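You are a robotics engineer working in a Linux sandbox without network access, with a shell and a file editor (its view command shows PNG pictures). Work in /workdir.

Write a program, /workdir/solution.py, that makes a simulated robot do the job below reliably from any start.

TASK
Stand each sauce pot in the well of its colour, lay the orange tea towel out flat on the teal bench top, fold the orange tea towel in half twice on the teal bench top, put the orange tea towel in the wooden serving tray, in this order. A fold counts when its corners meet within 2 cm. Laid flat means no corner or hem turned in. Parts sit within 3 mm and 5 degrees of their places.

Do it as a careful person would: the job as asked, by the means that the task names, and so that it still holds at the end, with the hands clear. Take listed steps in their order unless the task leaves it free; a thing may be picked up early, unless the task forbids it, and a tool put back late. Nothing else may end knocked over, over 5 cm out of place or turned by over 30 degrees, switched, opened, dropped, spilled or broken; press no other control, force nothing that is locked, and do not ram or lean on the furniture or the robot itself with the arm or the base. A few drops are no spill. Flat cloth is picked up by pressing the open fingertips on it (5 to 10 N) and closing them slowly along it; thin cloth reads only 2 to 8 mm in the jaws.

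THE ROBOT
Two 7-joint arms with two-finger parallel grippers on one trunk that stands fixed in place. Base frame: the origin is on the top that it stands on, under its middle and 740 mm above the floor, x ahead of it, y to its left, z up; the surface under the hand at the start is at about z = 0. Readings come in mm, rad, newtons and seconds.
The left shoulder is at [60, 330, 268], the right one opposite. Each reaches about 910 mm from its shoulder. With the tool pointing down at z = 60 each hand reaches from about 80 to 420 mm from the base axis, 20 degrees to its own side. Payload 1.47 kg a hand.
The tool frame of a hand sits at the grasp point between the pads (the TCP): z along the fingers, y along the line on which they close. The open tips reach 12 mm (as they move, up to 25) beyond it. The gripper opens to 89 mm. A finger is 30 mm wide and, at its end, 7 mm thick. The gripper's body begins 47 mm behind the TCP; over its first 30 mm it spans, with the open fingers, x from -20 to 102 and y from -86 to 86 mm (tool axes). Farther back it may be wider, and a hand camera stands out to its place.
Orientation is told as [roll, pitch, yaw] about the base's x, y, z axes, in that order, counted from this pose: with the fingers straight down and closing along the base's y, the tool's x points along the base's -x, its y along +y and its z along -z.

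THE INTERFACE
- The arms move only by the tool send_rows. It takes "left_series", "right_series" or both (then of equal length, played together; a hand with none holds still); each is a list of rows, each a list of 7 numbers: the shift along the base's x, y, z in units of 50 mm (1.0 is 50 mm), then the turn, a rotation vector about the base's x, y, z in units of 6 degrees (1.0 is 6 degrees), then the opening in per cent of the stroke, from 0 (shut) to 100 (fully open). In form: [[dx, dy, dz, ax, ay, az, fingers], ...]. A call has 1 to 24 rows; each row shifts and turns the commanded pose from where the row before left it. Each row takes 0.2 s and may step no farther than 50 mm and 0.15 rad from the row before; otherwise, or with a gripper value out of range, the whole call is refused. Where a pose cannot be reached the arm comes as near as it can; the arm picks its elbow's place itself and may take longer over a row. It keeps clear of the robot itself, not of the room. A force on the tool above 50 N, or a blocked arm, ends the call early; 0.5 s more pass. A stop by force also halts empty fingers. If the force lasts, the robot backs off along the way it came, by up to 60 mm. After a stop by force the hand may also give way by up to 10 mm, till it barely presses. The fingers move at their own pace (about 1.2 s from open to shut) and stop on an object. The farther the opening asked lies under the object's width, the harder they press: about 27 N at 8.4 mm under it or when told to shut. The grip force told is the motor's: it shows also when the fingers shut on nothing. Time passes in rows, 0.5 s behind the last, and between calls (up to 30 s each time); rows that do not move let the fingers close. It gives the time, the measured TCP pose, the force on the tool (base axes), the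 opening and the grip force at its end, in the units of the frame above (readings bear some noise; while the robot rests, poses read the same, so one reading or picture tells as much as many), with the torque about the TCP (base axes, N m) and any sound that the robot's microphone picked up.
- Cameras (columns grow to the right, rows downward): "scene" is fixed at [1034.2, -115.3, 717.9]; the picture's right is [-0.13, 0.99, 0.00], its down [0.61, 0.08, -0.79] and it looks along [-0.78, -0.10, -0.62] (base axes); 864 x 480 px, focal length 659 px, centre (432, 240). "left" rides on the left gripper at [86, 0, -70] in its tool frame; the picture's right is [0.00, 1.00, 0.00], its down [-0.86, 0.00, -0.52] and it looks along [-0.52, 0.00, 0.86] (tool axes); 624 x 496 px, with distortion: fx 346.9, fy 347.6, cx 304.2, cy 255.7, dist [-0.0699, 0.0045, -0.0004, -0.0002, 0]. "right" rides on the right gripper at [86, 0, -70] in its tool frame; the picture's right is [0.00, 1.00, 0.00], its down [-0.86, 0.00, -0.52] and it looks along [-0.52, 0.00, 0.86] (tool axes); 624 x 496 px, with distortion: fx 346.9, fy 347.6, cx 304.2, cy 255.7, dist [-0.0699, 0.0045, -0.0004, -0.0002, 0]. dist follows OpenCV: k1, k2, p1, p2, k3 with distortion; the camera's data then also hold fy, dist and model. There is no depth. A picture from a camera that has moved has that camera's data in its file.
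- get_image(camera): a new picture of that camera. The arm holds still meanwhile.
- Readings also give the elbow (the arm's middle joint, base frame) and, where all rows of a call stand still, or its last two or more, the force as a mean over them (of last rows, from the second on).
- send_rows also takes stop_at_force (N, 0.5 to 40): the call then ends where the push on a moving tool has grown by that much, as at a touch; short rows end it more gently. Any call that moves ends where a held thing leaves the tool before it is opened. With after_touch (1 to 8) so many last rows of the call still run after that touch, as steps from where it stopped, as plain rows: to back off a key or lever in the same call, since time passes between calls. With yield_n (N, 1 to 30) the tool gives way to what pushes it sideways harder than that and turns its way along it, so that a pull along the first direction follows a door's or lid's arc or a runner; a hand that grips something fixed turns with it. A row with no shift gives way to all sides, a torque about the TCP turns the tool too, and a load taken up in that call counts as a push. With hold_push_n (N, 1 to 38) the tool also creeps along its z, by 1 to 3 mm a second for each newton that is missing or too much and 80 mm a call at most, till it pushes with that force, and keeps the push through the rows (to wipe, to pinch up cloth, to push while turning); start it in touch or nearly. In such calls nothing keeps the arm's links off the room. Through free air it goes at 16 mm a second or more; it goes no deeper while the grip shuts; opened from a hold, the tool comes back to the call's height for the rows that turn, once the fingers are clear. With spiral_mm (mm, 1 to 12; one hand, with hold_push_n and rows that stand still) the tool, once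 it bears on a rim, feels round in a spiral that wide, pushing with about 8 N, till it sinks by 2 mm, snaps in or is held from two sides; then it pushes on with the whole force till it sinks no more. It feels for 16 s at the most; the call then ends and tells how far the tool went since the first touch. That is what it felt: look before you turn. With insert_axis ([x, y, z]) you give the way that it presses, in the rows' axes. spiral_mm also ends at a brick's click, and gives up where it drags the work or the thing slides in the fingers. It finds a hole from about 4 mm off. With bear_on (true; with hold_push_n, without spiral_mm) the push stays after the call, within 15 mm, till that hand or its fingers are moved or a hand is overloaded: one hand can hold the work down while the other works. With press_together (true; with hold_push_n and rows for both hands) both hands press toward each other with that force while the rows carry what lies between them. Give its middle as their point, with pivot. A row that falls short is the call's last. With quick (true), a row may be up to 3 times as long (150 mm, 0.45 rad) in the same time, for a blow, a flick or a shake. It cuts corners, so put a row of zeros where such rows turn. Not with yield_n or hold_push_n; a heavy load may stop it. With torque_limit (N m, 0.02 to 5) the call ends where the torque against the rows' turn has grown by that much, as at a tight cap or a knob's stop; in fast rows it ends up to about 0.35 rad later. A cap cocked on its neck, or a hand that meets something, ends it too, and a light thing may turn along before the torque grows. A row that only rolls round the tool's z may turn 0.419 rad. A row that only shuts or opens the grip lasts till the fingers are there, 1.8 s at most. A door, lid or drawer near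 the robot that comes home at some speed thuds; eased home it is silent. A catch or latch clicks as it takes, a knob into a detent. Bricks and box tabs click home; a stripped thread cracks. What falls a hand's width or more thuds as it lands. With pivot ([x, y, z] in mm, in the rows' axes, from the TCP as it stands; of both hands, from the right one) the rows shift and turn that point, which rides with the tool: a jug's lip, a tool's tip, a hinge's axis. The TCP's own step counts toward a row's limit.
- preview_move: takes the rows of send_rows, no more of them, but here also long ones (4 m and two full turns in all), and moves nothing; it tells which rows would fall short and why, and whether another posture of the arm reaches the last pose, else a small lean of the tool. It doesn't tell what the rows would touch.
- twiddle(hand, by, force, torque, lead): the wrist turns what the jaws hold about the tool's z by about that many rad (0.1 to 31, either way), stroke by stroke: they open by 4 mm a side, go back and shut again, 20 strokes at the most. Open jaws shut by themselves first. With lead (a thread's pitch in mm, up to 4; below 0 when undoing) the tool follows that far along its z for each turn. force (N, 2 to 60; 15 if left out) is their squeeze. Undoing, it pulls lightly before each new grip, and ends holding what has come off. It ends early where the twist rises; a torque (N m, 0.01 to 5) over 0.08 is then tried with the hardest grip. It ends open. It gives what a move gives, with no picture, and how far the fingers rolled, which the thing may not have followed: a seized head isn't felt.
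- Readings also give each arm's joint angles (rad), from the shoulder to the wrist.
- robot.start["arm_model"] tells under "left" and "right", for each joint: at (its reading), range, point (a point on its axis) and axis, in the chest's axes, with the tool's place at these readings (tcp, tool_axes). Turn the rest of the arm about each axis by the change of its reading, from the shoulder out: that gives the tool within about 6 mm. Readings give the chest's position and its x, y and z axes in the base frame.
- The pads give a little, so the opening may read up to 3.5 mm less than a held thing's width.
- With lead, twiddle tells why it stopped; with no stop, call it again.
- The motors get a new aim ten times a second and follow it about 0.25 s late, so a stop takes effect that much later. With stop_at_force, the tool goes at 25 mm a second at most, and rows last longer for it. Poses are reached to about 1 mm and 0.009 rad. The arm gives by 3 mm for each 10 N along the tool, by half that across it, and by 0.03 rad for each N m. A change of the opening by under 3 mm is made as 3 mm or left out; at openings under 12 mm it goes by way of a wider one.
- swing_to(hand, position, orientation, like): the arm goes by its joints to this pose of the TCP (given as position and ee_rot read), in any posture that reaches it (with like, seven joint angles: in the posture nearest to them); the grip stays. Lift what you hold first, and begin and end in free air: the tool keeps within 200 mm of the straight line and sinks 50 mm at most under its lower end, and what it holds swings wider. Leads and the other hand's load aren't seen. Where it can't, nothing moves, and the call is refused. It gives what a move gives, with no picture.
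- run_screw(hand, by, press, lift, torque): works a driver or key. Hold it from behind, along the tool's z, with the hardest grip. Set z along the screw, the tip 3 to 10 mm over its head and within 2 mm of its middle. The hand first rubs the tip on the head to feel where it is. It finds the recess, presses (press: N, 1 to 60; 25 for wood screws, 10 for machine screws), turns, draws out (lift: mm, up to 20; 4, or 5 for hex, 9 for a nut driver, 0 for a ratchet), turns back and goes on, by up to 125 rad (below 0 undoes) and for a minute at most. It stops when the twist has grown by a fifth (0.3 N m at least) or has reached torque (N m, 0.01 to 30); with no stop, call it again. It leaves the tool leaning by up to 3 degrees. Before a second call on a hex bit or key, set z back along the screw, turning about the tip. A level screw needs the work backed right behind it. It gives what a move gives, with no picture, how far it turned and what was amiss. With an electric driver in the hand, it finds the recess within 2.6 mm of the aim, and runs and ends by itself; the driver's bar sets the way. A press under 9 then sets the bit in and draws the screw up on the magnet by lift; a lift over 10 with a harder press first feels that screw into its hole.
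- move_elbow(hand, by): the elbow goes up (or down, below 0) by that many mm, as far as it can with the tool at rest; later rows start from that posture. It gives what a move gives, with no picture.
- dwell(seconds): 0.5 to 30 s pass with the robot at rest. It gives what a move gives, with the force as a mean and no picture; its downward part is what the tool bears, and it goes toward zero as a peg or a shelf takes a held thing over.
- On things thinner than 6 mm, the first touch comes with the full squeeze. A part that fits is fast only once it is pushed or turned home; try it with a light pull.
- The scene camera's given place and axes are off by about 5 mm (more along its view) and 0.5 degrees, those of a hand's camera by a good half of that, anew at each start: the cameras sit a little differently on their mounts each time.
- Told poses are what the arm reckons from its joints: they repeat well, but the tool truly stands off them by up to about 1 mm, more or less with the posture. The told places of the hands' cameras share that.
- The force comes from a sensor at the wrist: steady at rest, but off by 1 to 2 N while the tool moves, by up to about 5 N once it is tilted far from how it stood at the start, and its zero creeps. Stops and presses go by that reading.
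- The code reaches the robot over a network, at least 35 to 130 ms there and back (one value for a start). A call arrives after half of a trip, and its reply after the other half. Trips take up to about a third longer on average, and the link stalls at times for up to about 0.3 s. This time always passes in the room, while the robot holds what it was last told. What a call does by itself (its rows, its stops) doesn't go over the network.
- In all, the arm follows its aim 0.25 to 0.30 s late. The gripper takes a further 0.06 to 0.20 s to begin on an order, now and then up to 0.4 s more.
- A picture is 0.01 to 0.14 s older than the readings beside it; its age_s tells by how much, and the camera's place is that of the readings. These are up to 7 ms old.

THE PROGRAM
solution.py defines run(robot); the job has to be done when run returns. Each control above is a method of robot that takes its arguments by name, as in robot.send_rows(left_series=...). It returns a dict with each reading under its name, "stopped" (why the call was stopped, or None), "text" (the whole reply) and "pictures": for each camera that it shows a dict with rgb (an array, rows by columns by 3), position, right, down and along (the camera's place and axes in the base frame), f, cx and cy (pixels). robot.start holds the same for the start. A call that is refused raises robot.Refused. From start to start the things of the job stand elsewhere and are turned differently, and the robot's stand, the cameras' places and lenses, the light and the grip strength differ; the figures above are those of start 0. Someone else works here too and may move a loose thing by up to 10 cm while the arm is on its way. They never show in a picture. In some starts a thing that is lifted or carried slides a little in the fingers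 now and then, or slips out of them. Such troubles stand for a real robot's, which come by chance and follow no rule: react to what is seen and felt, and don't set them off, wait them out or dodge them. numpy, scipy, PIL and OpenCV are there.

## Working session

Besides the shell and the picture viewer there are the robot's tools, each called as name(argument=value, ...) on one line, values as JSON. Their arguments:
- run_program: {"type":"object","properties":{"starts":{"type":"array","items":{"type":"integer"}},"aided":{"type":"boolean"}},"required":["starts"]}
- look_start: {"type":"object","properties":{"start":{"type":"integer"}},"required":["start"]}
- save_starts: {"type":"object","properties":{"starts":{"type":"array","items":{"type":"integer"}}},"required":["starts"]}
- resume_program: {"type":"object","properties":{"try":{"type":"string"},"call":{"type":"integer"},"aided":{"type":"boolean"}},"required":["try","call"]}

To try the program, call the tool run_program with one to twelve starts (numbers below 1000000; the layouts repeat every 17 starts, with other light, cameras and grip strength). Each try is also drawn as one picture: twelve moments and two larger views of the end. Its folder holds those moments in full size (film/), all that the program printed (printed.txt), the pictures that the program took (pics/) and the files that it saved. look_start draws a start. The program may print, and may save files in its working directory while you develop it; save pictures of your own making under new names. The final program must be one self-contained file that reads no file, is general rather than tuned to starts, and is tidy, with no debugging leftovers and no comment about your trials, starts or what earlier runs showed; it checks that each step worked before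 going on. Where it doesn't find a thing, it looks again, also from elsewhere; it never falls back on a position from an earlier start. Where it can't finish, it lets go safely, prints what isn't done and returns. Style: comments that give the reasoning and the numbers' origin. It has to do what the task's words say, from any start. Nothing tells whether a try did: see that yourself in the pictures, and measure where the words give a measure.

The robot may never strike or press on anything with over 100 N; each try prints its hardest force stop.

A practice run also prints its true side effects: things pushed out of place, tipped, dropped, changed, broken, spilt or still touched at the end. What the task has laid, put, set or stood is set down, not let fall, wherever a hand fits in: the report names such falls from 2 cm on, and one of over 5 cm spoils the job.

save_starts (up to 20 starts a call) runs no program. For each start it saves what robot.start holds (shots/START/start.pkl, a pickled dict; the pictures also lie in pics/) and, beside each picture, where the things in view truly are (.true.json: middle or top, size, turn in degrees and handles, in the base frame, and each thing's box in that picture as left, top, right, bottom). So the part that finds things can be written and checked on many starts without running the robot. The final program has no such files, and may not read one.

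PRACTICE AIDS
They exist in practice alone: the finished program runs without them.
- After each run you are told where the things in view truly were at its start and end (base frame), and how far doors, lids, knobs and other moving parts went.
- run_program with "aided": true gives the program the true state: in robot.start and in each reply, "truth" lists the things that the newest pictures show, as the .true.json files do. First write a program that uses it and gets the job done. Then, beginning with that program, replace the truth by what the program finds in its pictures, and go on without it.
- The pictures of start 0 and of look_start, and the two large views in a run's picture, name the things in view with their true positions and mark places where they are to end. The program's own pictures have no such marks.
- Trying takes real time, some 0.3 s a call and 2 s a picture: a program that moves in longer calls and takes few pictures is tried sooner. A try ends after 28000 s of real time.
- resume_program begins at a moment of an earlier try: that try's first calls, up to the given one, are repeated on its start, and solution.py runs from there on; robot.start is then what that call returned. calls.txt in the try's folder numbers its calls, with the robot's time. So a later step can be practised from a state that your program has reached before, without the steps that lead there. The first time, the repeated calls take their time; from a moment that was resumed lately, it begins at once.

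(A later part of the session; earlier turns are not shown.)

```bash
cd /workdir; sed -n 420,800p dev/p4_towel.py
```

```text
        run = next(filter(possible, np.arange(run, 0.0, -5.0)), 0.0)
        LOG("  drag", run)
        self.rub(hands, 4.0, way, (0.3 * run, gap, 7.0, 4), (0.7 * run, gap, 7.0, int(run / 12) + 1))
        self.release(hands)

    def touchdown(self, hand, run):
        """Way points that set a held hem down toward the robot. The strip between the fingers and
        the hem hangs in front, so the fingers land pointing that way, as far as the arm allows,
        and going slightly backward. The `run` after that takes up the slack behind them, which
        would else stay as a pleat. None if the hand cannot press there."""
        place = self.tips(hand)[:2]
        low, end = place + 6 * AHEAD, place + (6 - run) * AHEAD
        stance = self.pinch_pose(hand, end - 15 * AHEAD, self.yaw)
        for tilt in (35, 25, 15, 0) if stance else ():
            stations = ((place, 42, -tilt), (low, 7, -tilt), (low, 8, 7), (end, 7.5, 7))
            way = [dipped(stance, at(p, z), 0.0, -AHEAD, dip) for p, z, dip in stations]
            if tilt == 0 or (all(self.in_reach(hand, p) and self.clearance(p, 0.0) > 8 for p in way)
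                             and min(self.rear(hand, p) for p in way[:3]) > REAR_PLANNED + 15 and self.reaches({hand: way})):
                LOG("  tilt", hand, tilt, run)
                return way
        return None

    def lay_inward(self):
        """Lays the towel toward the robot with the held hem leading. The hands open with the
        front finger on the cloth, which undoes the pinch, and drag on till all is taut again."""
        self.lays.append(-1)
        if not self.spread(-1, 25, 60):
            return
        for run in (45.0, 30.0):
            ways = {h: self.touchdown(h, run) for h in HANDS}
            if all(ways.values()):
                if not self.move(ways, 12.0):
                    DEBUG_LOOK(self, self.lead)
                    self.drag(HANDS, -AHEAD, 35.0, 50.0)
                return
        self.go(self.shifted(HANDS, (0.0, 7)), 14.0)
        self.release(HANDS, -45 * AHEAD)

    def lay_outward(self):
        """Far out, the fingers cannot point the way that keeps the held hem from landing tucked
        under, so it is let go over the bench's edge. The near hem then lies well for a lay inward."""
        self.lays.append(1)
        if self.spread(1, self.front - 20 - self.middle[0], 30, to_edge=True):
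            self.go(self.shifted(HANDS, (30 * AHEAD, 10)), 14.0)
            self.last_seen = np.array([self.tips(self.lead)[0] - SHORT / 2, self.middle[1]])
            self.release(HANDS)

    def turn_over(self):
        """Laid toward the robot by its far hem, the towel lands on its other face. The strip
        beyond the fingers then lies turned over on top, and is stroked out from behind it."""
        self.lays.append(-1)
        if self.spread(-1, 80, 30) and self.go(self.shifted(HANDS, (0.0, 7)), 14.0):
            pins = {h: self.tips(h)[:2] + (HEM_IN + 24) * AHEAD for h in HANDS}
            self.release(HANDS)
            DEBUG_LOOK(self, self.lead)
            self.unroll(pins, -AHEAD, self.yaw, 2.0)

    @staticmethod
    def hem_spots(seen, hem):
        """Where to pinch near both ends of a long hem, or None. If its far corner does not show,
        the cloth may taper there, as where it is folded from corner to corner. A finger that
        lands beyond that fold sweeps both layers up, so the far pinch keeps 10 mm inside."""
        def point(along, inward):
            return hem.marks[-1] + (along - STRIPE_PITCH * (len(hem.marks) - 1), inward) @ hem.last

        def margin(u, v):
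            return min(10.0, seen.depth(point(u, v - 20)) + 8, *(seen.depth(point(u + s, v + 27)) for s in (-15, 15)))

        near = hem.marks[0] + (END_IN, HEM_IN) @ hem.first
        for mate in seen.hems:
            way = mate.marks[0] - hem.marks[0]
            if (300 < np.linalg.norm(way) < LONG + 15 and min(unit(way) @ hem.first[0], -unit(way) @ mate.first[0]) > 0.8
                    and hem.first[1] @ mate.first[1] > 0.4 and len(hem.marks) + len(mate.marks) >= 7):
                return [near, mate.marks[0] + (END_IN, HEM_IN) @ mate.first]
        # The two hands need 220 mm between them.
        far = max(itertools.product(np.arange(LONG - END_IN - 8, 262, -12), (HEM_IN, 34, 28)), key=lambda p: margin(*p))
        return [near, point(*far)] if len(hem.marks) >= 5 and margin(*far) > -6 else None

    def hands_at(self, spots, gap=PINCH_GAP):
        """Both hands over two spots, closing square to the line between them."""
        spots = sorted(spots, key=lambda p: -p @ self.side)
        return {h: self.pinch_pose(h, p, heading(spots[1] - spots[0]), gap) for h, p in zip((self.lead, self.aid), spots)}

    def long_hems(self, seen):
        """The best near (-1) and far (1) long hem that the hands can take, each as a merit and
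        their poses. The more of it shows, the better: of two flaps that overlap, that is the
        upper one, which lifts off freely. A hem that has just led a lay counts for less."""
        options = []
        for hem in seen.hems:
            spots = self.hem_spots(seen, hem)
            poses = spots and abs(unit(spots[1] - spots[0])[1]) > 0.35 and self.hands_at(spots)
            way = -int(np.sign(hem.first[1] @ AHEAD))
            LOG("  hem", hem.marks[0], len(hem.marks), hem.score, spots, way, poses and all(poses.values()))
            if poses and all(poses.values()):
                options.append((len(hem.marks) + dist(*spots) / 20 - 3 * way - 5 * self.lays[-2:].count(way), way, poses))
        return {way: (merit, poses) for merit, way, poses in sorted(options, key=lambda o: o[0])}

    def by_opposite_corners(self):
        """Takes the trailing end too and lays the towel from both. Where that end lies too near
        to be another corner, the towel is put down; it is then a better one to start from."""
        seen = self.see_from(self.aid, self.middle - 100 * self.side, 380.0, self.yaw - 45 * self.side[1])
        length = dist(seen.tip(-self.side).place, self.tips(self.lead)[:2]) if seen else 0.0
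        LOG("  length", length)
        if length < 235 or not self.take_end(self.aid, seen, -self.side):
            end = max((self.middle + s * self.side for s in range(140, 330, 20)),
                      key=lambda p: min(depth_in(self.bench, p), 70) + p @ self.side / 10)
            self.trailed = self.go({self.lead: [(at(end, 18), self.yaw)]}, 35.0)
        elif self.spread(1, 70, 30) and self.haul(self.shifted(HANDS, (25 * AHEAD, 8)), 20.0):
            self.release([self.lead])
            seen = self.see_from(self.lead, self.middle + 50 * self.side, 420.0)
            LOG("KEEP", 1, False, self.now["time"])
            # Folded from corner to corner, it covers 0.6 of its area at the most.
            if seen and seen.share < 0.63 and self.has_cloth(self.aid):
                self.by_next_corner(seen)

    def by_next_corner(self, seen):
        """The aid keeps its corner while the lead takes the other one of the same long hem. That
        sticks out, up to 230 mm behind the line from corner to corner, on the lead's side."""
        held, tip = self.tips(self.aid)[:2], seen.tip(unit(0.7 * self.side - AHEAD))
        inward = unit(tip.spot - tip.place)
        inner = tip.place + 55 * inward
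        spot = inner if not tip.corner and seen.depth(inner) > 28 else tip.spot
        LOG("  next", tip, dist(tip.place, held), held[0] - tip.place[0])
        if (275 < dist(tip.place, held) < LONG + 30 and held[0] - tip.place[0] > 85
                and any(self.pinch({self.lead: self.pinch_pose(self.lead, p, heading(held - p))})
                        for p in (spot, spot + 12 * inward))):
            LOG("FLATTEN", "next", self.now["time"])
            self.lay_inward()

    def start_afresh(self, seen, likely=np.zeros(2)):
        self.lays = []
        if self.take_end(self.lead, seen, self.best_end(seen, likely)) and self.trail():
            self.by_opposite_corners()

    def drag_out(self, seen, a, b, lacking, slant=0.0, inside=22.0, apart=240.0):
        """Drags the towel by the side of its frame from a anticlockwise to b, outward and with that
        slant toward b, the fingers so far inside and apart. That draws out a pleat, and unrolls what
        is tucked under at the far side, which stays behind on the bench."""
        along, long_side = unit(b - a), dist(a, b) > (LONG + SHORT) / 2
        outward = -left_of(along)
        way = unit(outward + slant * along)
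        lines = [(a + b) / 2 + s * apart * along for s in ((-0.5, 0.5) if long_side else (0,))]
        spots = [seen.points[seen.nearest(p)] - inside * outward for p in lines]
        hand = self.lead if outward @ self.side > 0 else self.aid
        poses = self.hands_at(spots, 12.0) if long_side else {hand: self.either_way(hand, spots[0], heading(along), 12.0)}
        runs = [run for run in np.arange(min(lacking + 50, 100), 19.0, -10.0)
                if self.room_at(at(np.linspace(a, b, 9) + run * way, 5)) > 5]
        LOG("TIDY drag", long_side, way, lacking, runs[:1], self.now["time"])
        if not (runs and all(poses.values()) and min(depth_in(self.bench, p + 45 * way) for p in spots) > 0
                and self.come_down(poses, 12.0, seen)):
            return False
        self.drag(poses, way, runs[0], 12.0)
        return True

    def stroke_corner(self, seen, k):
        """Strokes a corner that is turned over on top back out, and presses its kink flat."""
        before, corner, after = seen.frame[[k - 1, k, (k + 1) % 4]]
        outward = unit(unit(corner - before) + unit(corner - after))
        edge = seen.points[seen.nearest(corner)]
        reach = seen.cuts[k] + 18
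        hand = self.lead if (corner - seen.middle) @ self.side > 0 else self.aid
        pose = self.either_way(hand, edge - reach * outward, heading(outward) + 90, 12.0)
        LOG("TIDY corner", hand, edge, seen.cuts[k], self.now["time"])
        if not self.come_down({hand: pose}, 12.0, seen):
            return False
        self.go(self.shifted([hand], (0.0, seen.z + 4), (reach * outward, seen.z + 4)), 9.0)
        self.rub([hand], 5.0, outward, (6.0, 12.0, 0.0, 2))
        self.release([hand])
        return True

    def tidy(self, seen):
        """Works on a small flaw of a towel that lies open; tells whether there was one to try.
        Each remedy is tried once after a lay, a drag across the towel twice."""
        lacking = flaws(seen)
        self.shares.append(seen.share)
        stalled = len(self.shares) > 2 and seen.share < min(0.9, self.shares[-3] + 0.04)
        if seen.share < 0.72 or lacking[1] > 70 or lacking[2:].max() > 45 or stalled:
            return False
        sides = [(seen.frame[k], seen.frame[(k + 1) % 4]) for k in range(4)]
        nearest = min(range(4), key=lambda k: depth_in(self.bench, np.mean(sides[k], axis=0)))
        remedies = [(self.drag_out, *sides[nearest - 2], overhang(seen), 0.0, 70.0, 320.0)] if overhang(seen) else []
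        for flaw, pair in ((1, (0, 2)), (0, (1, 3))):
            # First by a true hem; of two, by the one that led the lay and has the pleat behind it.
            pair = sorted(pair, key=lambda k: (seen.hem_share(*sides[k], STRIPE_IN[1 - flaw]) < 0.5,
                                               -sum(self.lays[-1:]) * (sides[k][0] + sides[k][1])[0]))
            remedies += [(self.drag_out, *sides[k], lacking[flaw]) for k in pair * (1 + flaw) if lacking[flaw]]
        for k in np.nonzero(lacking[2:])[0]:
            # A large flap is mostly tucked under, and unrolls in a drag straight away from it.
            drag = (self.drag_out, *sides[2 if k < 2 else 0], lacking[2 + k])
            remedies += [(*drag, 0.7 if k % 2 else -0.7)] * int(lacking[2 + k] > 10) + [(self.stroke_corner, k), drag]
        tried = list(self.tidied)
        for remedy, *details in remedies:
            # A side or a corner is known again by the direction in which it lies.
            place = np.mean(details[:2], axis=0) if remedy == self.drag_out else seen.frame[details[0]]
            name = int(np.round(heading((place - seen.box[0]) / (SHORT, LONG)) / 45)) % 8
            if name in tried:
                tried.remove(name)
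                continue
            self.tidied.append(name)
            if remedy(seen, *details):
                return True
        return False

    def flatten(self, seen):
        """One step toward a flat towel. Where lays from a hem lead nowhere, it starts afresh."""
        trailed, self.trailed = self.trailed, False
        hems, lacking = self.long_hems(seen), flaws(seen)
        if self.lays[-1:] == [1] and -1 in hems:
            way, lay = -1, self.lay_inward
        elif self.tidy(seen) or not lacking.any():
            return
        elif not hems or len(self.lays) >= (6 if seen.share > 0.7 else 3):
            LOG("FLATTEN", "trailed" if trailed else "heap", self.now["time"])
            self.start_afresh(seen, -self.side * trailed)
            return
        elif 1 in hems and not lacking[:2].any() and 0 < lacking.max() <= 12:
            # A corner's tip that stroking did not mend is kinked under; on the other face it is on top.
            way, lay = 1, self.turn_over
        else:
            way = max(hems, key=lambda w: hems[w][0])
            lay = self.lay_outward if way > 0 else self.lay_inward
        LOG("FLATTEN", "hem", self.now["time"])
        if lay == self.turn_over: LOG("  turnover")
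        if self.pinch(hems[way][1], seen):
            lay()
        else:
            self.lays.append(way)


# ------------------------------------------------- folding and putting it away

# For taking an end of the strip. Its two layers hold a finger so far off the bench, by the
# roll at which both fingers share a push; the outer one comes down so far beside them.
EDGE_PUSH, EDGE_GAP, TWO_LAYERS, BESIDE = 18.0, 54.0, 1.5, 5.0

# The grip leaves that end curled up. Each stroke that unrolls it starts so far behind the end
# and beside its middle, with the stroking fingertip so much higher than the pinning one.
STROKES = ((107.0, 0.0, 3.5), (140.0, 54.0, 0.7), (92.0, 54.0, 0.7))

# The folded towel's lowest hems lie so far from the outside of its crease. They are slid so far
# over the bench's front edge and taken there; the crease then hangs so far under the fingertips.
OVERHANG, HANG = 30.0, 182.0
SLIDE_GAP = 76.0

# The fingertips' run from the tray's middle, and their height over its floor, that lay it there.
LANDING = ((-103, HANG + 50), (-103, HANG + 2), (-80, HANG - 12), (-10, 108), (46, 50), (76, 20))


# A step starts from the towel folded so often, seen from that distance with its rim at that height.
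Step = namedtuple("Step", "do folds distance z")
AIMS = ("laid flat", "folded once", "folded twice", "in the tray")


class TowelJob(Flatten):
    """Folds the flat towel and puts it in the tray."""

    def __init__(self, robot):
        super().__init__(robot)
        self.open_end = AHEAD      # the direction from the second crease to the hems
        self.length = LONG / 2     # and how far apart they are
        self.refolds = 0
        self.stage = 0             # how many of the AIMS have been seen to be reached

    def open_corner(self, seen):
        """The folded towel's corner where the cloth's four corners lie, and the directions
        of its long and its short side from there."""
        out = seen.axis(self.open_end)
        axes = np.array([out, self.side[1] * left_of(out)])
        return seen.box[0] + seen.box[2] @ axes / 2, -axes

    def is_folded(self, seen, times, in_tray=False):
        """Whether the outline is that of the towel folded so many times. Where two corners miss
        each other by 20 mm, a side grows by half of that, or an end by all of it."""
        if times == 0:
            # Cloth that shows in its full size is on the bench; a margin to the edge is worth one try.
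            return not flaws(seen).any() and (not overhang(seen) or bool(self.tidied))
        size, hanging = np.array([LONG / times, SHORT / 2]), times == 2 and not in_tray and overhang(seen) > 0
        # Against wood, the pale stripes on the creases do not show; nor do hems past the bench's edge.
        hidden = np.array((18.0, 6.0) if in_tray else (OVERHANG + 15, 0.0) if hanging else (0.0, 0.0))
        lacking = size - hidden - seen.spans.min(axis=1)
        if np.any(seen.spans.max(axis=1) > size + (14, 12)) or lacking.max() > 20 or seen.cuts.max() > 20:
            return False
        if times == 1:
            return True
        # The stripes tell how far the top layer's corner stays behind; they read 3 to 8 mm too much.
        corner, axes = self.open_corner(seen)
        fit, top, _ = seen.weave(corner, *axes, range(-6, 7, 3), 16, ((13, 100), (9, 90)))
        behind, face = axes @ (top - corner) - (3, 6), seen.face()
        worst = max(lacking.max(), seen.cuts.max(), 0 if hanging else behind.max())
        LOG("  packet", lacking, behind, seen.cuts.max(), face, fit)
        # Lower layers are hidden, so the first folds must keep well within the 20 mm.
        smooth = face > 0.77 or face > 0.72 and fit > 0.7
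        return (worst < 14 and smooth) or (self.refolds > 1 and worst < 17 and face > 0.7)

    def strip_paths(self, place, half):
        """Ways for the two hands, `half` either side of their middle, to lay the hanging towel as a strip
        round that place, the best first. It hangs 135 mm. Lowered past the bench's edge and drawn
        back over it, no corner can land tucked under."""
        crease = place[0] - 67
        shapes = [[(self.front + out, 185), (self.front + out, 85), (self.front - 60, 70), (crease, 7)] for out in (50, 32)]
        for shape in shapes + [[(crease + 170, 185), (crease + 150, 125), (crease, 7)]]:
            swept = Grid((crease, place[1] - LONG / 2), (shape[0][0], place[1] + LONG / 2 + 1), 20.0).xy.reshape(-1, 2)
            paths = {h: [(at((x, place[1]) + sign * half * self.side, z), self.yaw) for x, z in shape]
                     for h, sign in ((self.aid, -1), (self.lead, 1))}
            if self.room_at(at(swept, 5)) > 15 and all(self.tips_at(h, *point) for h in paths for point in paths[h]):
                yield paths

    def strip_place(self):
        """Where the strip is easiest to lay and to fold again, also if it lands 15 mm off."""
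        def cost(place):
            paths = next(self.strip_paths(place, LONG / 2 - 18), None)
            if paths is None or depth_in(self.bench, rectangle(place, 0, np.array([SHORT / 2, LONG]))).min() < 20:
                return np.inf
            ends = [(place + off + LONG / 2 * self.side, place + off - LONG / 2 * self.side) for off in (0, -15 * (AHEAD + self.side))]
            folds = [min((plan[0] for plan in self.fold_plans(*pair)), default=100) for pair in ends]
            leans = [np.linalg.norm(self.tips_at(h, *path[-1]).lean) for h, path in paths.items()]
            return sum(folds) + sum(leans) / 5 + dist(place, self.middle) / 30 + 8 * (len(paths[self.lead]) < 4)

        places = self.middle + Grid((-20, -60), (81, 61), 20.0).xy[:, ::2].reshape(-1, 2)
        best = min(places, key=cost)
        LOG("  strip", best, cost(best), self.now["time"])
        return best

    def fold_lengthwise(self, seen):
        """Pinched at both ends of its middle line and lifted, the two halves hang side by
        side, and they stay so when the towel is laid down with a drag."""
        middle, _, size = seen.box
        along, poses, place = seen.axis(self.side), {}, self.strip_place()
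        for hand, sign in ((self.aid, -1), (self.lead, 1)):
            rim = seen.points[(seen.points - middle) @ along * sign > size[0] / 2 - 60]
            across = (rim - middle) @ left_of(along)
            spot = middle + sign * (size[0] / 2 - 18) * along + (across.min() + across.max()) / 2 * left_of(along)
            poses[hand] = self.pinch_pose(hand, spot, heading(-along))
        if not (self.pinch(poses, seen) and self.lift(HANDS, 185.0, 25.0)):
            return False
        self.last_seen = place
        for paths in self.strip_paths(place, dist(*(self.tips(h)[:2] for h in HANDS)) / 2):
            poses = self.tip_poses(paths)
            if poses and self.reaches(poses):
                LOG("  comb", [p for p, _ in paths[self.lead]])
                if not (self.haul({h: path[:1] for h, path in paths.items()}, 25.0)
                        and self.haul({h: path[1:] for h, path in paths.items()}, 18.0)):
                    return False
                self.release(HANDS, -45 * AHEAD, 32.0)
                return True
        return False

    def edge_pose(self, hand, edge, inward, turn, drop=TWO_LAYERS, gap=EDGE_GAP):
        """The hand astride the middle of an end, its outer finger beside the cloth and
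        lower than the inner one by the cloth's thickness."""
        spot = edge + (gap / 2 - BESIDE) * inward
        pose = self.pinch_pose(hand, spot, heading(inward) + turn, gap)
        return pose and dipped(pose, at(spot, 8 + drop), gap, -inward, edge_dip(gap, drop))

    def pinch_edge(self, hand, inward, drop=TWO_LAYERS):
        """The hand slides as it closes, so that the inner finger pins both layers while the
        outer one sweeps them up. The lower layer slips away unless both fingers press hard,
        and they share the push only within half a millimetre of roll. So the hand closes in
        steps, and each time the torque tells how to roll for a little more on the inner one."""
        here, gap, wide = self.pose(hand), self.gap[hand], self.gap[hand]
        self.send({hand: [row(here, here, gap)] * 2})
        free = self.wrench(hand)

        def stance():
            return dipped(here, at((wide - gap) / 2 * inward, 0), gap, -inward, edge_dip(gap, drop))

        last = stance()
        stopped = self.send({hand: [row(last, last, gap)] * 7}, hold_push_n=EDGE_PUSH)
        trace = []
        for attempt in range(20):
            force, torque = self.wrench(hand) - free
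            moment = 1000 * torque[:2] @ left_of(inward) + tip_length(gap) * force[:2] @ inward
            excess = np.clip(moment / max(force[2], 3.0) / (gap / 2 + 3.5), -1.3, 1.3) + 0.15
            trace.append('%.0f/%.2f:%.2f(%.0f)' % (self.opening(hand), drop, excess, force[2]))
            if stopped or gap < 16:
                break
            drop = max(0.0, drop - 0.35 * excess)
            gap -= 5.0 * (gap < wide or abs(excess) < 0.4 or attempt > 6)
            self.gap[hand], rows, last = gap, [row(last, stance(), gap)], stance()
            stopped = self.send({hand: rows + [row(last, last, gap)] * 3}, hold_push_n=EDGE_PUSH)
```

```bash
cd /workdir; sed -n 800,1149p dev/p4_towel.py
```

```text
            stopped = self.send({hand: rows + [row(last, last, gap)] * 3}, hold_push_n=EDGE_PUSH)
        LOG("  balance", " ".join(trace))
        return self.close_on([hand], -inward, [(-gap / 2, 0.0, edge_dip(gap, drop), 3)], push=EDGE_PUSH)

    def fold_plans(self, edge, far):
        """The ways to take the strip's end from `edge` over to `far` on a flat arc: the cost, the
        hand, its pose at the start and its way points. The held part stands up in the fingers,
        so they stop that much short, and 5 mm more for the cloth that the crease takes."""
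        way, held = unit(far - edge), EDGE_GAP - BESIDE
        start, end = edge + held * way, far - (held + 5) * way
        radius = dist(start, end) / 2
        arc = [at(start + radius * (1 - x) * way, 10 + 0.75 * radius * z) for x, z in direction(np.arange(20.0, 181.0, 20.0))]
        for hand, turn in itertools.product(HANDS, (90, -90)):
            take = self.edge_pose(hand, edge, way, turn)
            poses = [take and self.tips_at(hand, p, take.yaw, drift=10.0) for p in arc + [at(far + 15 * way, 10)]]
            if all(p and self.clearance(p, 44.0) > 8 for p in poses):
                strain = np.mean([np.linalg.norm(p.lean) + abs(self.twist(hand, p)) / 20 for p in poses])
                yield strain + np.linalg.norm(take.lean), hand, take, poses[:-1]

    def fold_across(self, seen):
        """Takes the lead's end of the strip over to the other end, and strokes it out there: in
        the middle, and near the corners."""
        way = seen.axis(-self.side)
        edge, far, held = seen.end(-way), seen.end(way), EDGE_GAP - BESIDE
        plan = min(self.fold_plans(edge, far), key=lambda plan: plan[0], default=None)
        LOG("FOLD", plan and plan[:2], edge, far, self.now["time"])
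        if plan is None:
            return False
        _, hand, take, poses = plan
        self.stand_off(other(hand))
        if not (self.come_down({hand: take}, EDGE_GAP, seen) and self.pinch_edge(hand, way)) or self.move({hand: poses[:3]}, 25.0):
            return False
        LOG("  lifted", self.opening(hand))
        # Two layers that are neatly doubled read 4 to 5 mm, a bunch over 10. That is put back.
        if not 1.2 < self.opening(hand) < 7.5:
            self.move({hand: poses[1::-1] + [take.to(at(edge + held * way, 9 + tip_length(0.0)))]}, 25.0)
            self.release([hand], -60 * way)
            return False
        if self.move({hand: poses[3:]}, 25.0):
            return False
        DEBUG_LOOK(self, hand)
        self.last_seen, self.open_end, self.length = far - LONG / 4 * way, way, LONG / 2
        self.release([hand])
        DEBUG_LOOK(self, hand)
        for back, aside, drop in STROKES:
            self.unroll({hand: far - back * way + aside * self.side[1] * left_of(way)}, way, take.yaw, drop)
            DEBUG_LOOK(self, hand)
        return True

    def packet(self, seen):
        """The folded towel's middle and the heading of its open end, as one vector."""
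        out = self.open_end = seen.axis(self.open_end)
        if depth_in(self.bench, seen.end(out)) > 15:   # else its hems may be out of sight
            self.length = dist(seen.end(out), seen.end(-out))
        return np.r_[seen.end(-out) + self.length / 2 * out, heading(out)]

    def landings(self, hand, turn):
        """The ways in which this hand can lay the hanging towel in the tray, each with a cost.
        A hand that leans along the hems lets the towel hang askew, so that counts threefold."""
        for end, flip in itertools.product((0, 180), (0, 180)):
            way = direction(self.tray.yaw + end)
            poses = [self.tips_at(hand, at(self.tray.middle + run * way, FLOOR_Z + z), heading(way) + turn + flip, drift=10.0)
                     for run, z in LANDING]
            if not all(poses):
                continue
            cost = np.mean([3 * abs(p.lean[0]) + abs(p.lean[1]) + abs(self.twist(hand, p)) / 30 for p in poses])
            for dip in range(40, -21, -10):   # leaning back over the towel bends its hems least
                last = dipped(poses[-1], at(self.tray.middle + LANDING[-1][0] * way, FLOOR_Z + LANDING[-1][1] - 4), 0.0, way, dip)
                if self.in_reach(hand, last) and self.room_in_tray(last, 8.0) > 5:
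                    yield cost + flip - dip / 4, way, poses[:-1] + [last]
                    break

    def slide_track(self, start, goal):
        """Places of the folded towel from start to goal, 10 mm or 4 degrees apart, that keep it
        off the tray and on the bench; else None. It goes over the edge square and last of all."""
        def margins(place):
            frame = rectangle(place[:2], place[2], np.array([LONG, SHORT]) / 2)
            rim = np.concatenate(np.linspace(frame, np.roll(frame, 1, axis=0), 6))
            return self.room_at(at(rim, 5)), depth_in(self.bench, rim).min()

        near = goal - (OVERHANG + 15, 0, 0)
        vias = [[np.r_[(start + near)[:2] / 2 + bulge * AHEAD, part * start[2]], near]
                for bulge in (0, 35, -35, 70) for part in (0.5, 1.0, 0.0)]
        need = np.minimum((10, -OVERHANG - 15), np.array(margins(start)) - 2)
        for via in [[]] if np.all(np.abs(goal - start) < (90, 30, 15)) else vias:
            track = [start]
            for place in via + [goal]:
                count = int(max(dist(place[:2], track[-1][:2]) / 10, abs(place[2] - track[-1][2]) / 4)) + 1
                track += list(np.linspace(track[-1], place, count + 1)[1:])
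            if all(np.all(margins(place) > need) for place in track):
                return track
        return None

    def scoop_pose(self, hand, edge, turn, out, z, gap=STROKE, upper=0.0):
        """The hand leaning back over the bench's front edge as far as the arm reaches, since a
        flat pad lifts hems where a steep one crumples them. The tip of its lower pad is `out` mm
        beyond the point `edge` and at the height z, or higher to keep the other at `upper`."""
        for lean in range(48, 21, -2):
            cos, sin = direction(lean)
            place = at(edge + (out - gap / 2 * cos) * AHEAD, max(z, upper - gap * sin) - 7 * sin)
            pose = dipped(Pose(np.zeros(3), turn), place, gap, AHEAD, lean)
            if self.in_reach(hand, pose, 634.0):
                return pose if self.clearance(pose, gap) > 8 else None
        return None

    def scoop(self, hand, edge, turn):
        """Way points that take the lower finger down past the overhanging hems, which droop by
        15 mm, well under them and up. The upper finger just clears the towel meanwhile."""
        stations = ((OVERHANG + 16, 40, 0), (OVERHANG + 16, -42, 24), (9, -42, 12), (9, -8, 0), (5, 5, 0))
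        return [self.scoop_pose(hand, edge, turn, out, z, upper=upper) for out, z, upper in stations]

    def plan_carry(self, start):
        """The easiest way into the tray: the hand, the point on the bench's front edge where it
        takes the towel, its turn there, and the towel's track to that point."""
        plans = []
        for hand, turn in itertools.product(HANDS, (90, -90)):
            landing = min((cost for cost, _, _ in self.landings(hand, turn)), default=None)
            for y in start[1] + np.arange(-600.0, 601.0, 20.0) if landing is not None else ():
                edge = np.array([self.front, y])
                way = self.scoop(hand, edge, turn)
                if all(way) and depth_in(self.bench, edge - 100 * AHEAD) > 85:
                    lacking = max(0.0, 44 - abs(way[2].lean[1]))
                    plans.append((landing + lacking ** 2 / 2 + abs(y - start[1]) / 10 + abs(self.twist(hand, way[2])) / 30, hand, edge, turn))
        for cost, hand, edge, turn in sorted(plans, key=lambda p: p[0]):
            track = self.slide_track(start, np.r_[edge + (OVERHANG - self.length / 2) * AHEAD, 0.0])
            if track:
                LOG("CARRY", start, cost, hand, edge, turn, [p.lean[1] for p in self.scoop(hand, edge, turn)], len(track), self.now["time"])
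                return hand, edge, turn, track
        return None

    def slide(self, seen, track):
        """Two fingertips that press with 6 N take all four layers along the track. The hand
        that gets farthest does it."""
        plans = []
        for hand, turn, lean in itertools.product(HANDS, (90, -90), (0, -10, 10, -20, 20)):
            poses = []
            for x, y, angle in track:
                pose = Pose(np.zeros(3), angle + turn, (lean, 0))
                pose = pose.to(at((x, y) + 10 * direction(angle), 16) - tip_length(SLIDE_GAP) * pose.axes[:, 2])
                if not (self.tips_allowed(hand, pose.p) and self.clearance(pose, SLIDE_GAP) > 8
                        and all(self.in_reach(hand, pose.moved(z * UP)) for z in (-10, 65))):
                    break
                poses.append(pose)
            if len(poses) > 1:
                ease = len(poses) - abs(lean) / 10 - max(abs(self.twist(hand, p)) for p in poses) / 100
                plans.append((ease, hand, poses))
        if not plans:
            return False
        _, hand, poses = max(plans, key=lambda p: p[0])
        LOG("  slide", hand, poses[0].yaw, poses[0].lean, len(poses), len(track))
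        self.park(other(hand))
        self.gap[hand] = SLIDE_GAP
        if self.travel(hand, poses[0].moved(65 * UP)):
            self.prepare(hand, poses)
        if self.come_down({hand: poses[0]}, SLIDE_GAP, seen) and self.rub([hand], 6.0, AHEAD):
            self.send({hand: [row(a, b, SLIDE_GAP) for a, b in zip(poses, poses[1:])]}, hold_push_n=6.0)
            self.last_seen, self.open_end = track[len(poses) - 1][:2], direction(track[len(poses) - 1][2])
        self.release([hand])
        return True

    def take_hems(self, hand, edge, turn, seen):
        """Takes all four overhanging hems by their faces, which shifts no layer, and draws them
        in over the bench. Four layers read 4 to 5 mm. But so may two that are doubled over, so
        a look must also show that nothing is left hanging over the edge."""
        way, self.gap[hand] = self.scoop(hand, edge, turn), STROKE
        gaps = np.linspace(STROKE, 0.0, 12)
        poses = [self.scoop_pose(hand, edge, turn, 5, 5, gap) for gap in gaps]
        if not (all(poses) and self.travel(hand, way[0]) and seen.still_fits(self.look(hand))):
            return False

        def work_jaws(order):   # the lower finger stays where it is
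            self.gap[hand] = gaps[order][-1]
            self.send({hand: [row(a, b, gap) for a, b, gap in zip(poses[order], poses[order][1:], gaps[order][1:])]})

        self.move({hand: way[1]}, 20.0)
        if not self.move({hand: way[2]}, 6.0, stop_at_force=12.0):
            DEBUG_LOOK(self, hand)
            self.move({hand: way[3:]}, 8.0)
            DEBUG_LOOK(self, hand)
            work_jaws(slice(None))
            LOG("  hems", self.opening(hand))
            DEBUG_LOOK(self, hand)
            if self.opening(hand) > 3.0:
                self.move({hand: poses[-1].moved(at(-45 * AHEAD, 60))}, 20.0)
                view = self.look(hand)
                beyond = Grid(edge + (4, -50), edge + (14, 50), 2.0).xy
                LOG("  left", "#%d" % self.pics, view.sample(view.mask["orange"], at(beyond, -4.0)).mean(), self.opening(hand), TRUE(self, "towel"))
                if view.sample(view.mask["orange"], at(beyond, -4.0)).mean() < 0.2:
                    return True
                self.move({hand: poses[-1]}, 20.0)
            work_jaws(slice(None, None, -1))
        self.move({hand: way[1::-1]}, 12.0)
        return False

    def lay_in_tray(self, hand, turn):
        """Peels the towel off the bench, sets its crease down at one end of the tray and its hems
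        at the other. Tells whether it got there."""
        edge, yaw = self.tips(hand)[:2], self.pose(hand).yaw
        if not self.haul({hand: [(at(edge - back * AHEAD, z), yaw) for back, z in ((35, 130), (70, HANG + 45))]}, 25.0):
            return False
        DEBUG_LOOK(self)
        _, way, poses = min(self.landings(hand, turn), key=lambda landing: landing[0])
        LOG("  landing", way, [(p.p, self.twist(hand, p), p.lean) for p in poses[::5]], yaw)
        self.open_end = way
        self.load[hand] = np.array(list(itertools.product((-70, 0, 70), (0,), (60, 130, HANG + 20))), float)
        over = self.travel(hand, poses[0], 25.0) and self.has_cloth(hand)
        self.load[hand] = np.zeros((0, 3))
        DEBUG_LOOK(self)
        if over:
            self.prepare(hand, poses[1:])
        if not over or self.move({hand: poses[1:]}, 14.0):
            return False
        DEBUG_LOOK(self, hand)
        # The upper finger opens, and the lower one is drawn out from under the hems.
        across, along = poses[-1].axes[:, 1:].T
        opened, self.gap[hand] = poses[-1].moved(-np.sign(across[:2] @ way) * 12 * across), 24.0
        self.move({hand: opened}, 3.0)
        self.move({hand: opened.moved(-35 * along)}, 8.0)
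        self.release([hand])
        DEBUG_LOOK(self, hand)
        return True

    def put_in_tray(self, seen):
        """Folded, the towel cannot be pinched up: only its upper layers would come. So it is slid
        till its hems hang over the bench's edge, and taken there."""
        self.stand_pots()   # they are looked at once more, and show where the tray is now
        self.heap = []
        for _ in range(7):
            plan = self.plan_carry(self.packet(seen))
            if plan is None:
                return False
            hand, edge, turn, track = plan
            if np.any(np.abs(track[-1] - track[0]) > (3.5, 1, 5)):
                if not self.slide(seen, track):
                    return False
            elif self.take_hems(hand, edge, turn, seen):
                return self.lay_in_tray(hand, turn)
            self.park(other(hand))
            seen = self.see_from(hand, self.last_seen, 300.0, turn, 8.0) or self.see_towel(330.0, 8.0)
            self.front = seen.bench_edge(self.front)
            LOG("  front", self.front)
            if not self.is_folded(seen, 2):
                return False
        return False

    def see_tray(self):
        """The towel's outline in the tray, or None if it is not there."""
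        hand = self.nearer_hand(self.tray.middle)
        view = self.look_at(hand, at(self.tray.middle, FLOOR_Z), 340.0)
        seen = view and Outline(view, self.tray.box, None, FLOOR_Z + 8)
        LOG("  pic", "#%d" % self.pics, hand, "t", self.now["time"], seen and seen.found and (seen.share, seen.box, seen.spans.min(1), seen.spans.max(1), seen.cuts, depth_in(self.tray.box, seen.points).min()), TRUE(self, "towel"))
        return seen if seen and seen.found and seen.share > 0.04 else None

    def take_from_tray(self, seen):
        """Lifts a towel that did not land well back onto the bench: by its top layer, near the
        corner, so that it unfolds."""
        corner, axes = self.open_corner(seen)
        spot = min(seen.cells, key=lambda p: dist(p, corner + 50 * axes.sum(axis=0)) + dist(p, self.tray.middle) / 3)
        for hand, twist in itertools.product((self.lead, self.aid), (0, 45, -45, 90, -90)):
            low = self.either_way(hand, spot, self.bearing(hand, spot) + 180 + twist, floor=FLOOR_Z + 6)
            if low is None:
                continue
            self.gap[hand] = PINCH_GAP
            self.park(other(hand))
            if not self.travel(hand, low.moved(90 * UP)):
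                continue
            self.move({hand: low}, 6.0, stop_at_force=6.0)
            if self.close_on([hand]):
                self.last_seen = self.middle - 60 * self.side
                for z in (520.0, 470.0, 420.0):
                    goal = self.tips_at(hand, at(self.last_seen, z), self.bearing(hand, self.last_seen) + 180)
                    if goal and self.lift([hand], z) and self.travel(hand, goal):
                        self.go(self.shifted([hand], (80 * self.side, 200), (140 * self.side, 40)), 30.0)
                        break
            return

    def do_towel(self):
        """Each round does a step and then looks whether the towel is as that step should leave
        it, or else as it was before. If it is neither, or a step cannot be done from where
        the towel lies, the work begins again with laying it flat."""
        steps = [Step(self.flatten, None, 480.0, 2.0), Step(self.fold_lengthwise, 0, 480.0, 2.0),
                 Step(self.fold_across, 1, 460.0, 5.0), Step(self.put_in_tray, 2, 330.0, 8.0)]
        # Where an earlier go has left no towel on the bench, the tray is looked into first.
        wanted, history = len(steps), []
        if self.heap or self.lead is None:
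            self.choose_sides()
            self.stage = min(self.stage, len(steps) - 1)
            wanted = max(self.stage, 1)
        for _ in range(120):
            if wanted >= len(steps):
                seen = self.see_tray()
                DEBUG_CORNERS(self, 4, [4])
                if seen and self.is_folded(seen, 2, in_tray=True):
                    LOG("END", self.now["time"], TRUE(self, "towel"))
                    self.stage = len(steps)
                    return
                if seen:
                    self.take_from_tray(seen)
                    self.drop_all()
                self.stage, wanted, self.refolds = 0, 1, self.refolds + 1
            seen = self.see_towel(*steps[wanted][2:])
            self.stage = next((n for n in (wanted, self.stage) if n and self.is_folded(seen, steps[n].folds)), 0)
            self.refolds += wanted == 3 and self.stage == 0
            LOG("STATE", self.stage, self.now["time"], seen.face() if self.stage else "")
            history.append(self.stage)
            DEBUG_CORNERS(self, self.stage, history)
            if self.stage and history[-4:] == [self.stage] * 4:
                self.stage, wanted = 0, 1
                self.start_afresh(seen)
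            else:
                wanted = self.stage + (steps[self.stage].do(seen) or self.stage == 0)
            self.drop_all()
            DEBUG_LIMIT(self)
        raise GiveUp("the towel did not come out right")

    def do_all(self):
        self.survey()
        if not self.well_colours:
            self.calibrate()
        self.stand_pots()
        self.do_towel()
        self.stand_pots()   # a last look: the towel was carried past them

    def to_do(self):
        pots = ["the %s pot in its well" % c for c in COLOURS if not (self.well_colours and self.stands(c))]
        return pots + ["the towel " + aim for aim in AIMS[self.stage:]] or ["clearing the hands"]

    def clear_hands(self):
        for hand in filter(self.has_pot, HANDS):
            self.put_aside(hand)
        if self.lead:
            self.drop_all()
        for hand in HANDS:
            self.park(hand)


def run(robot):
    """Up to three goes, each from a new look round, and each ending with the hands clear."""
    job = TowelJob(robot)
    for _ in range(3):
        trouble = None
        for step in (job.do_all, job.clear_hands):
            try:
                step()
            except Exception as error:   # a refusal or a picture that makes no sense must not end the run
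                LOG("GIVEUP", _tb.format_exc())
                trouble = trouble or error
        if trouble is None:
            return
    print("Not done:", ", ".join(job.to_do()) + ".", "Last trouble:", trouble)
```

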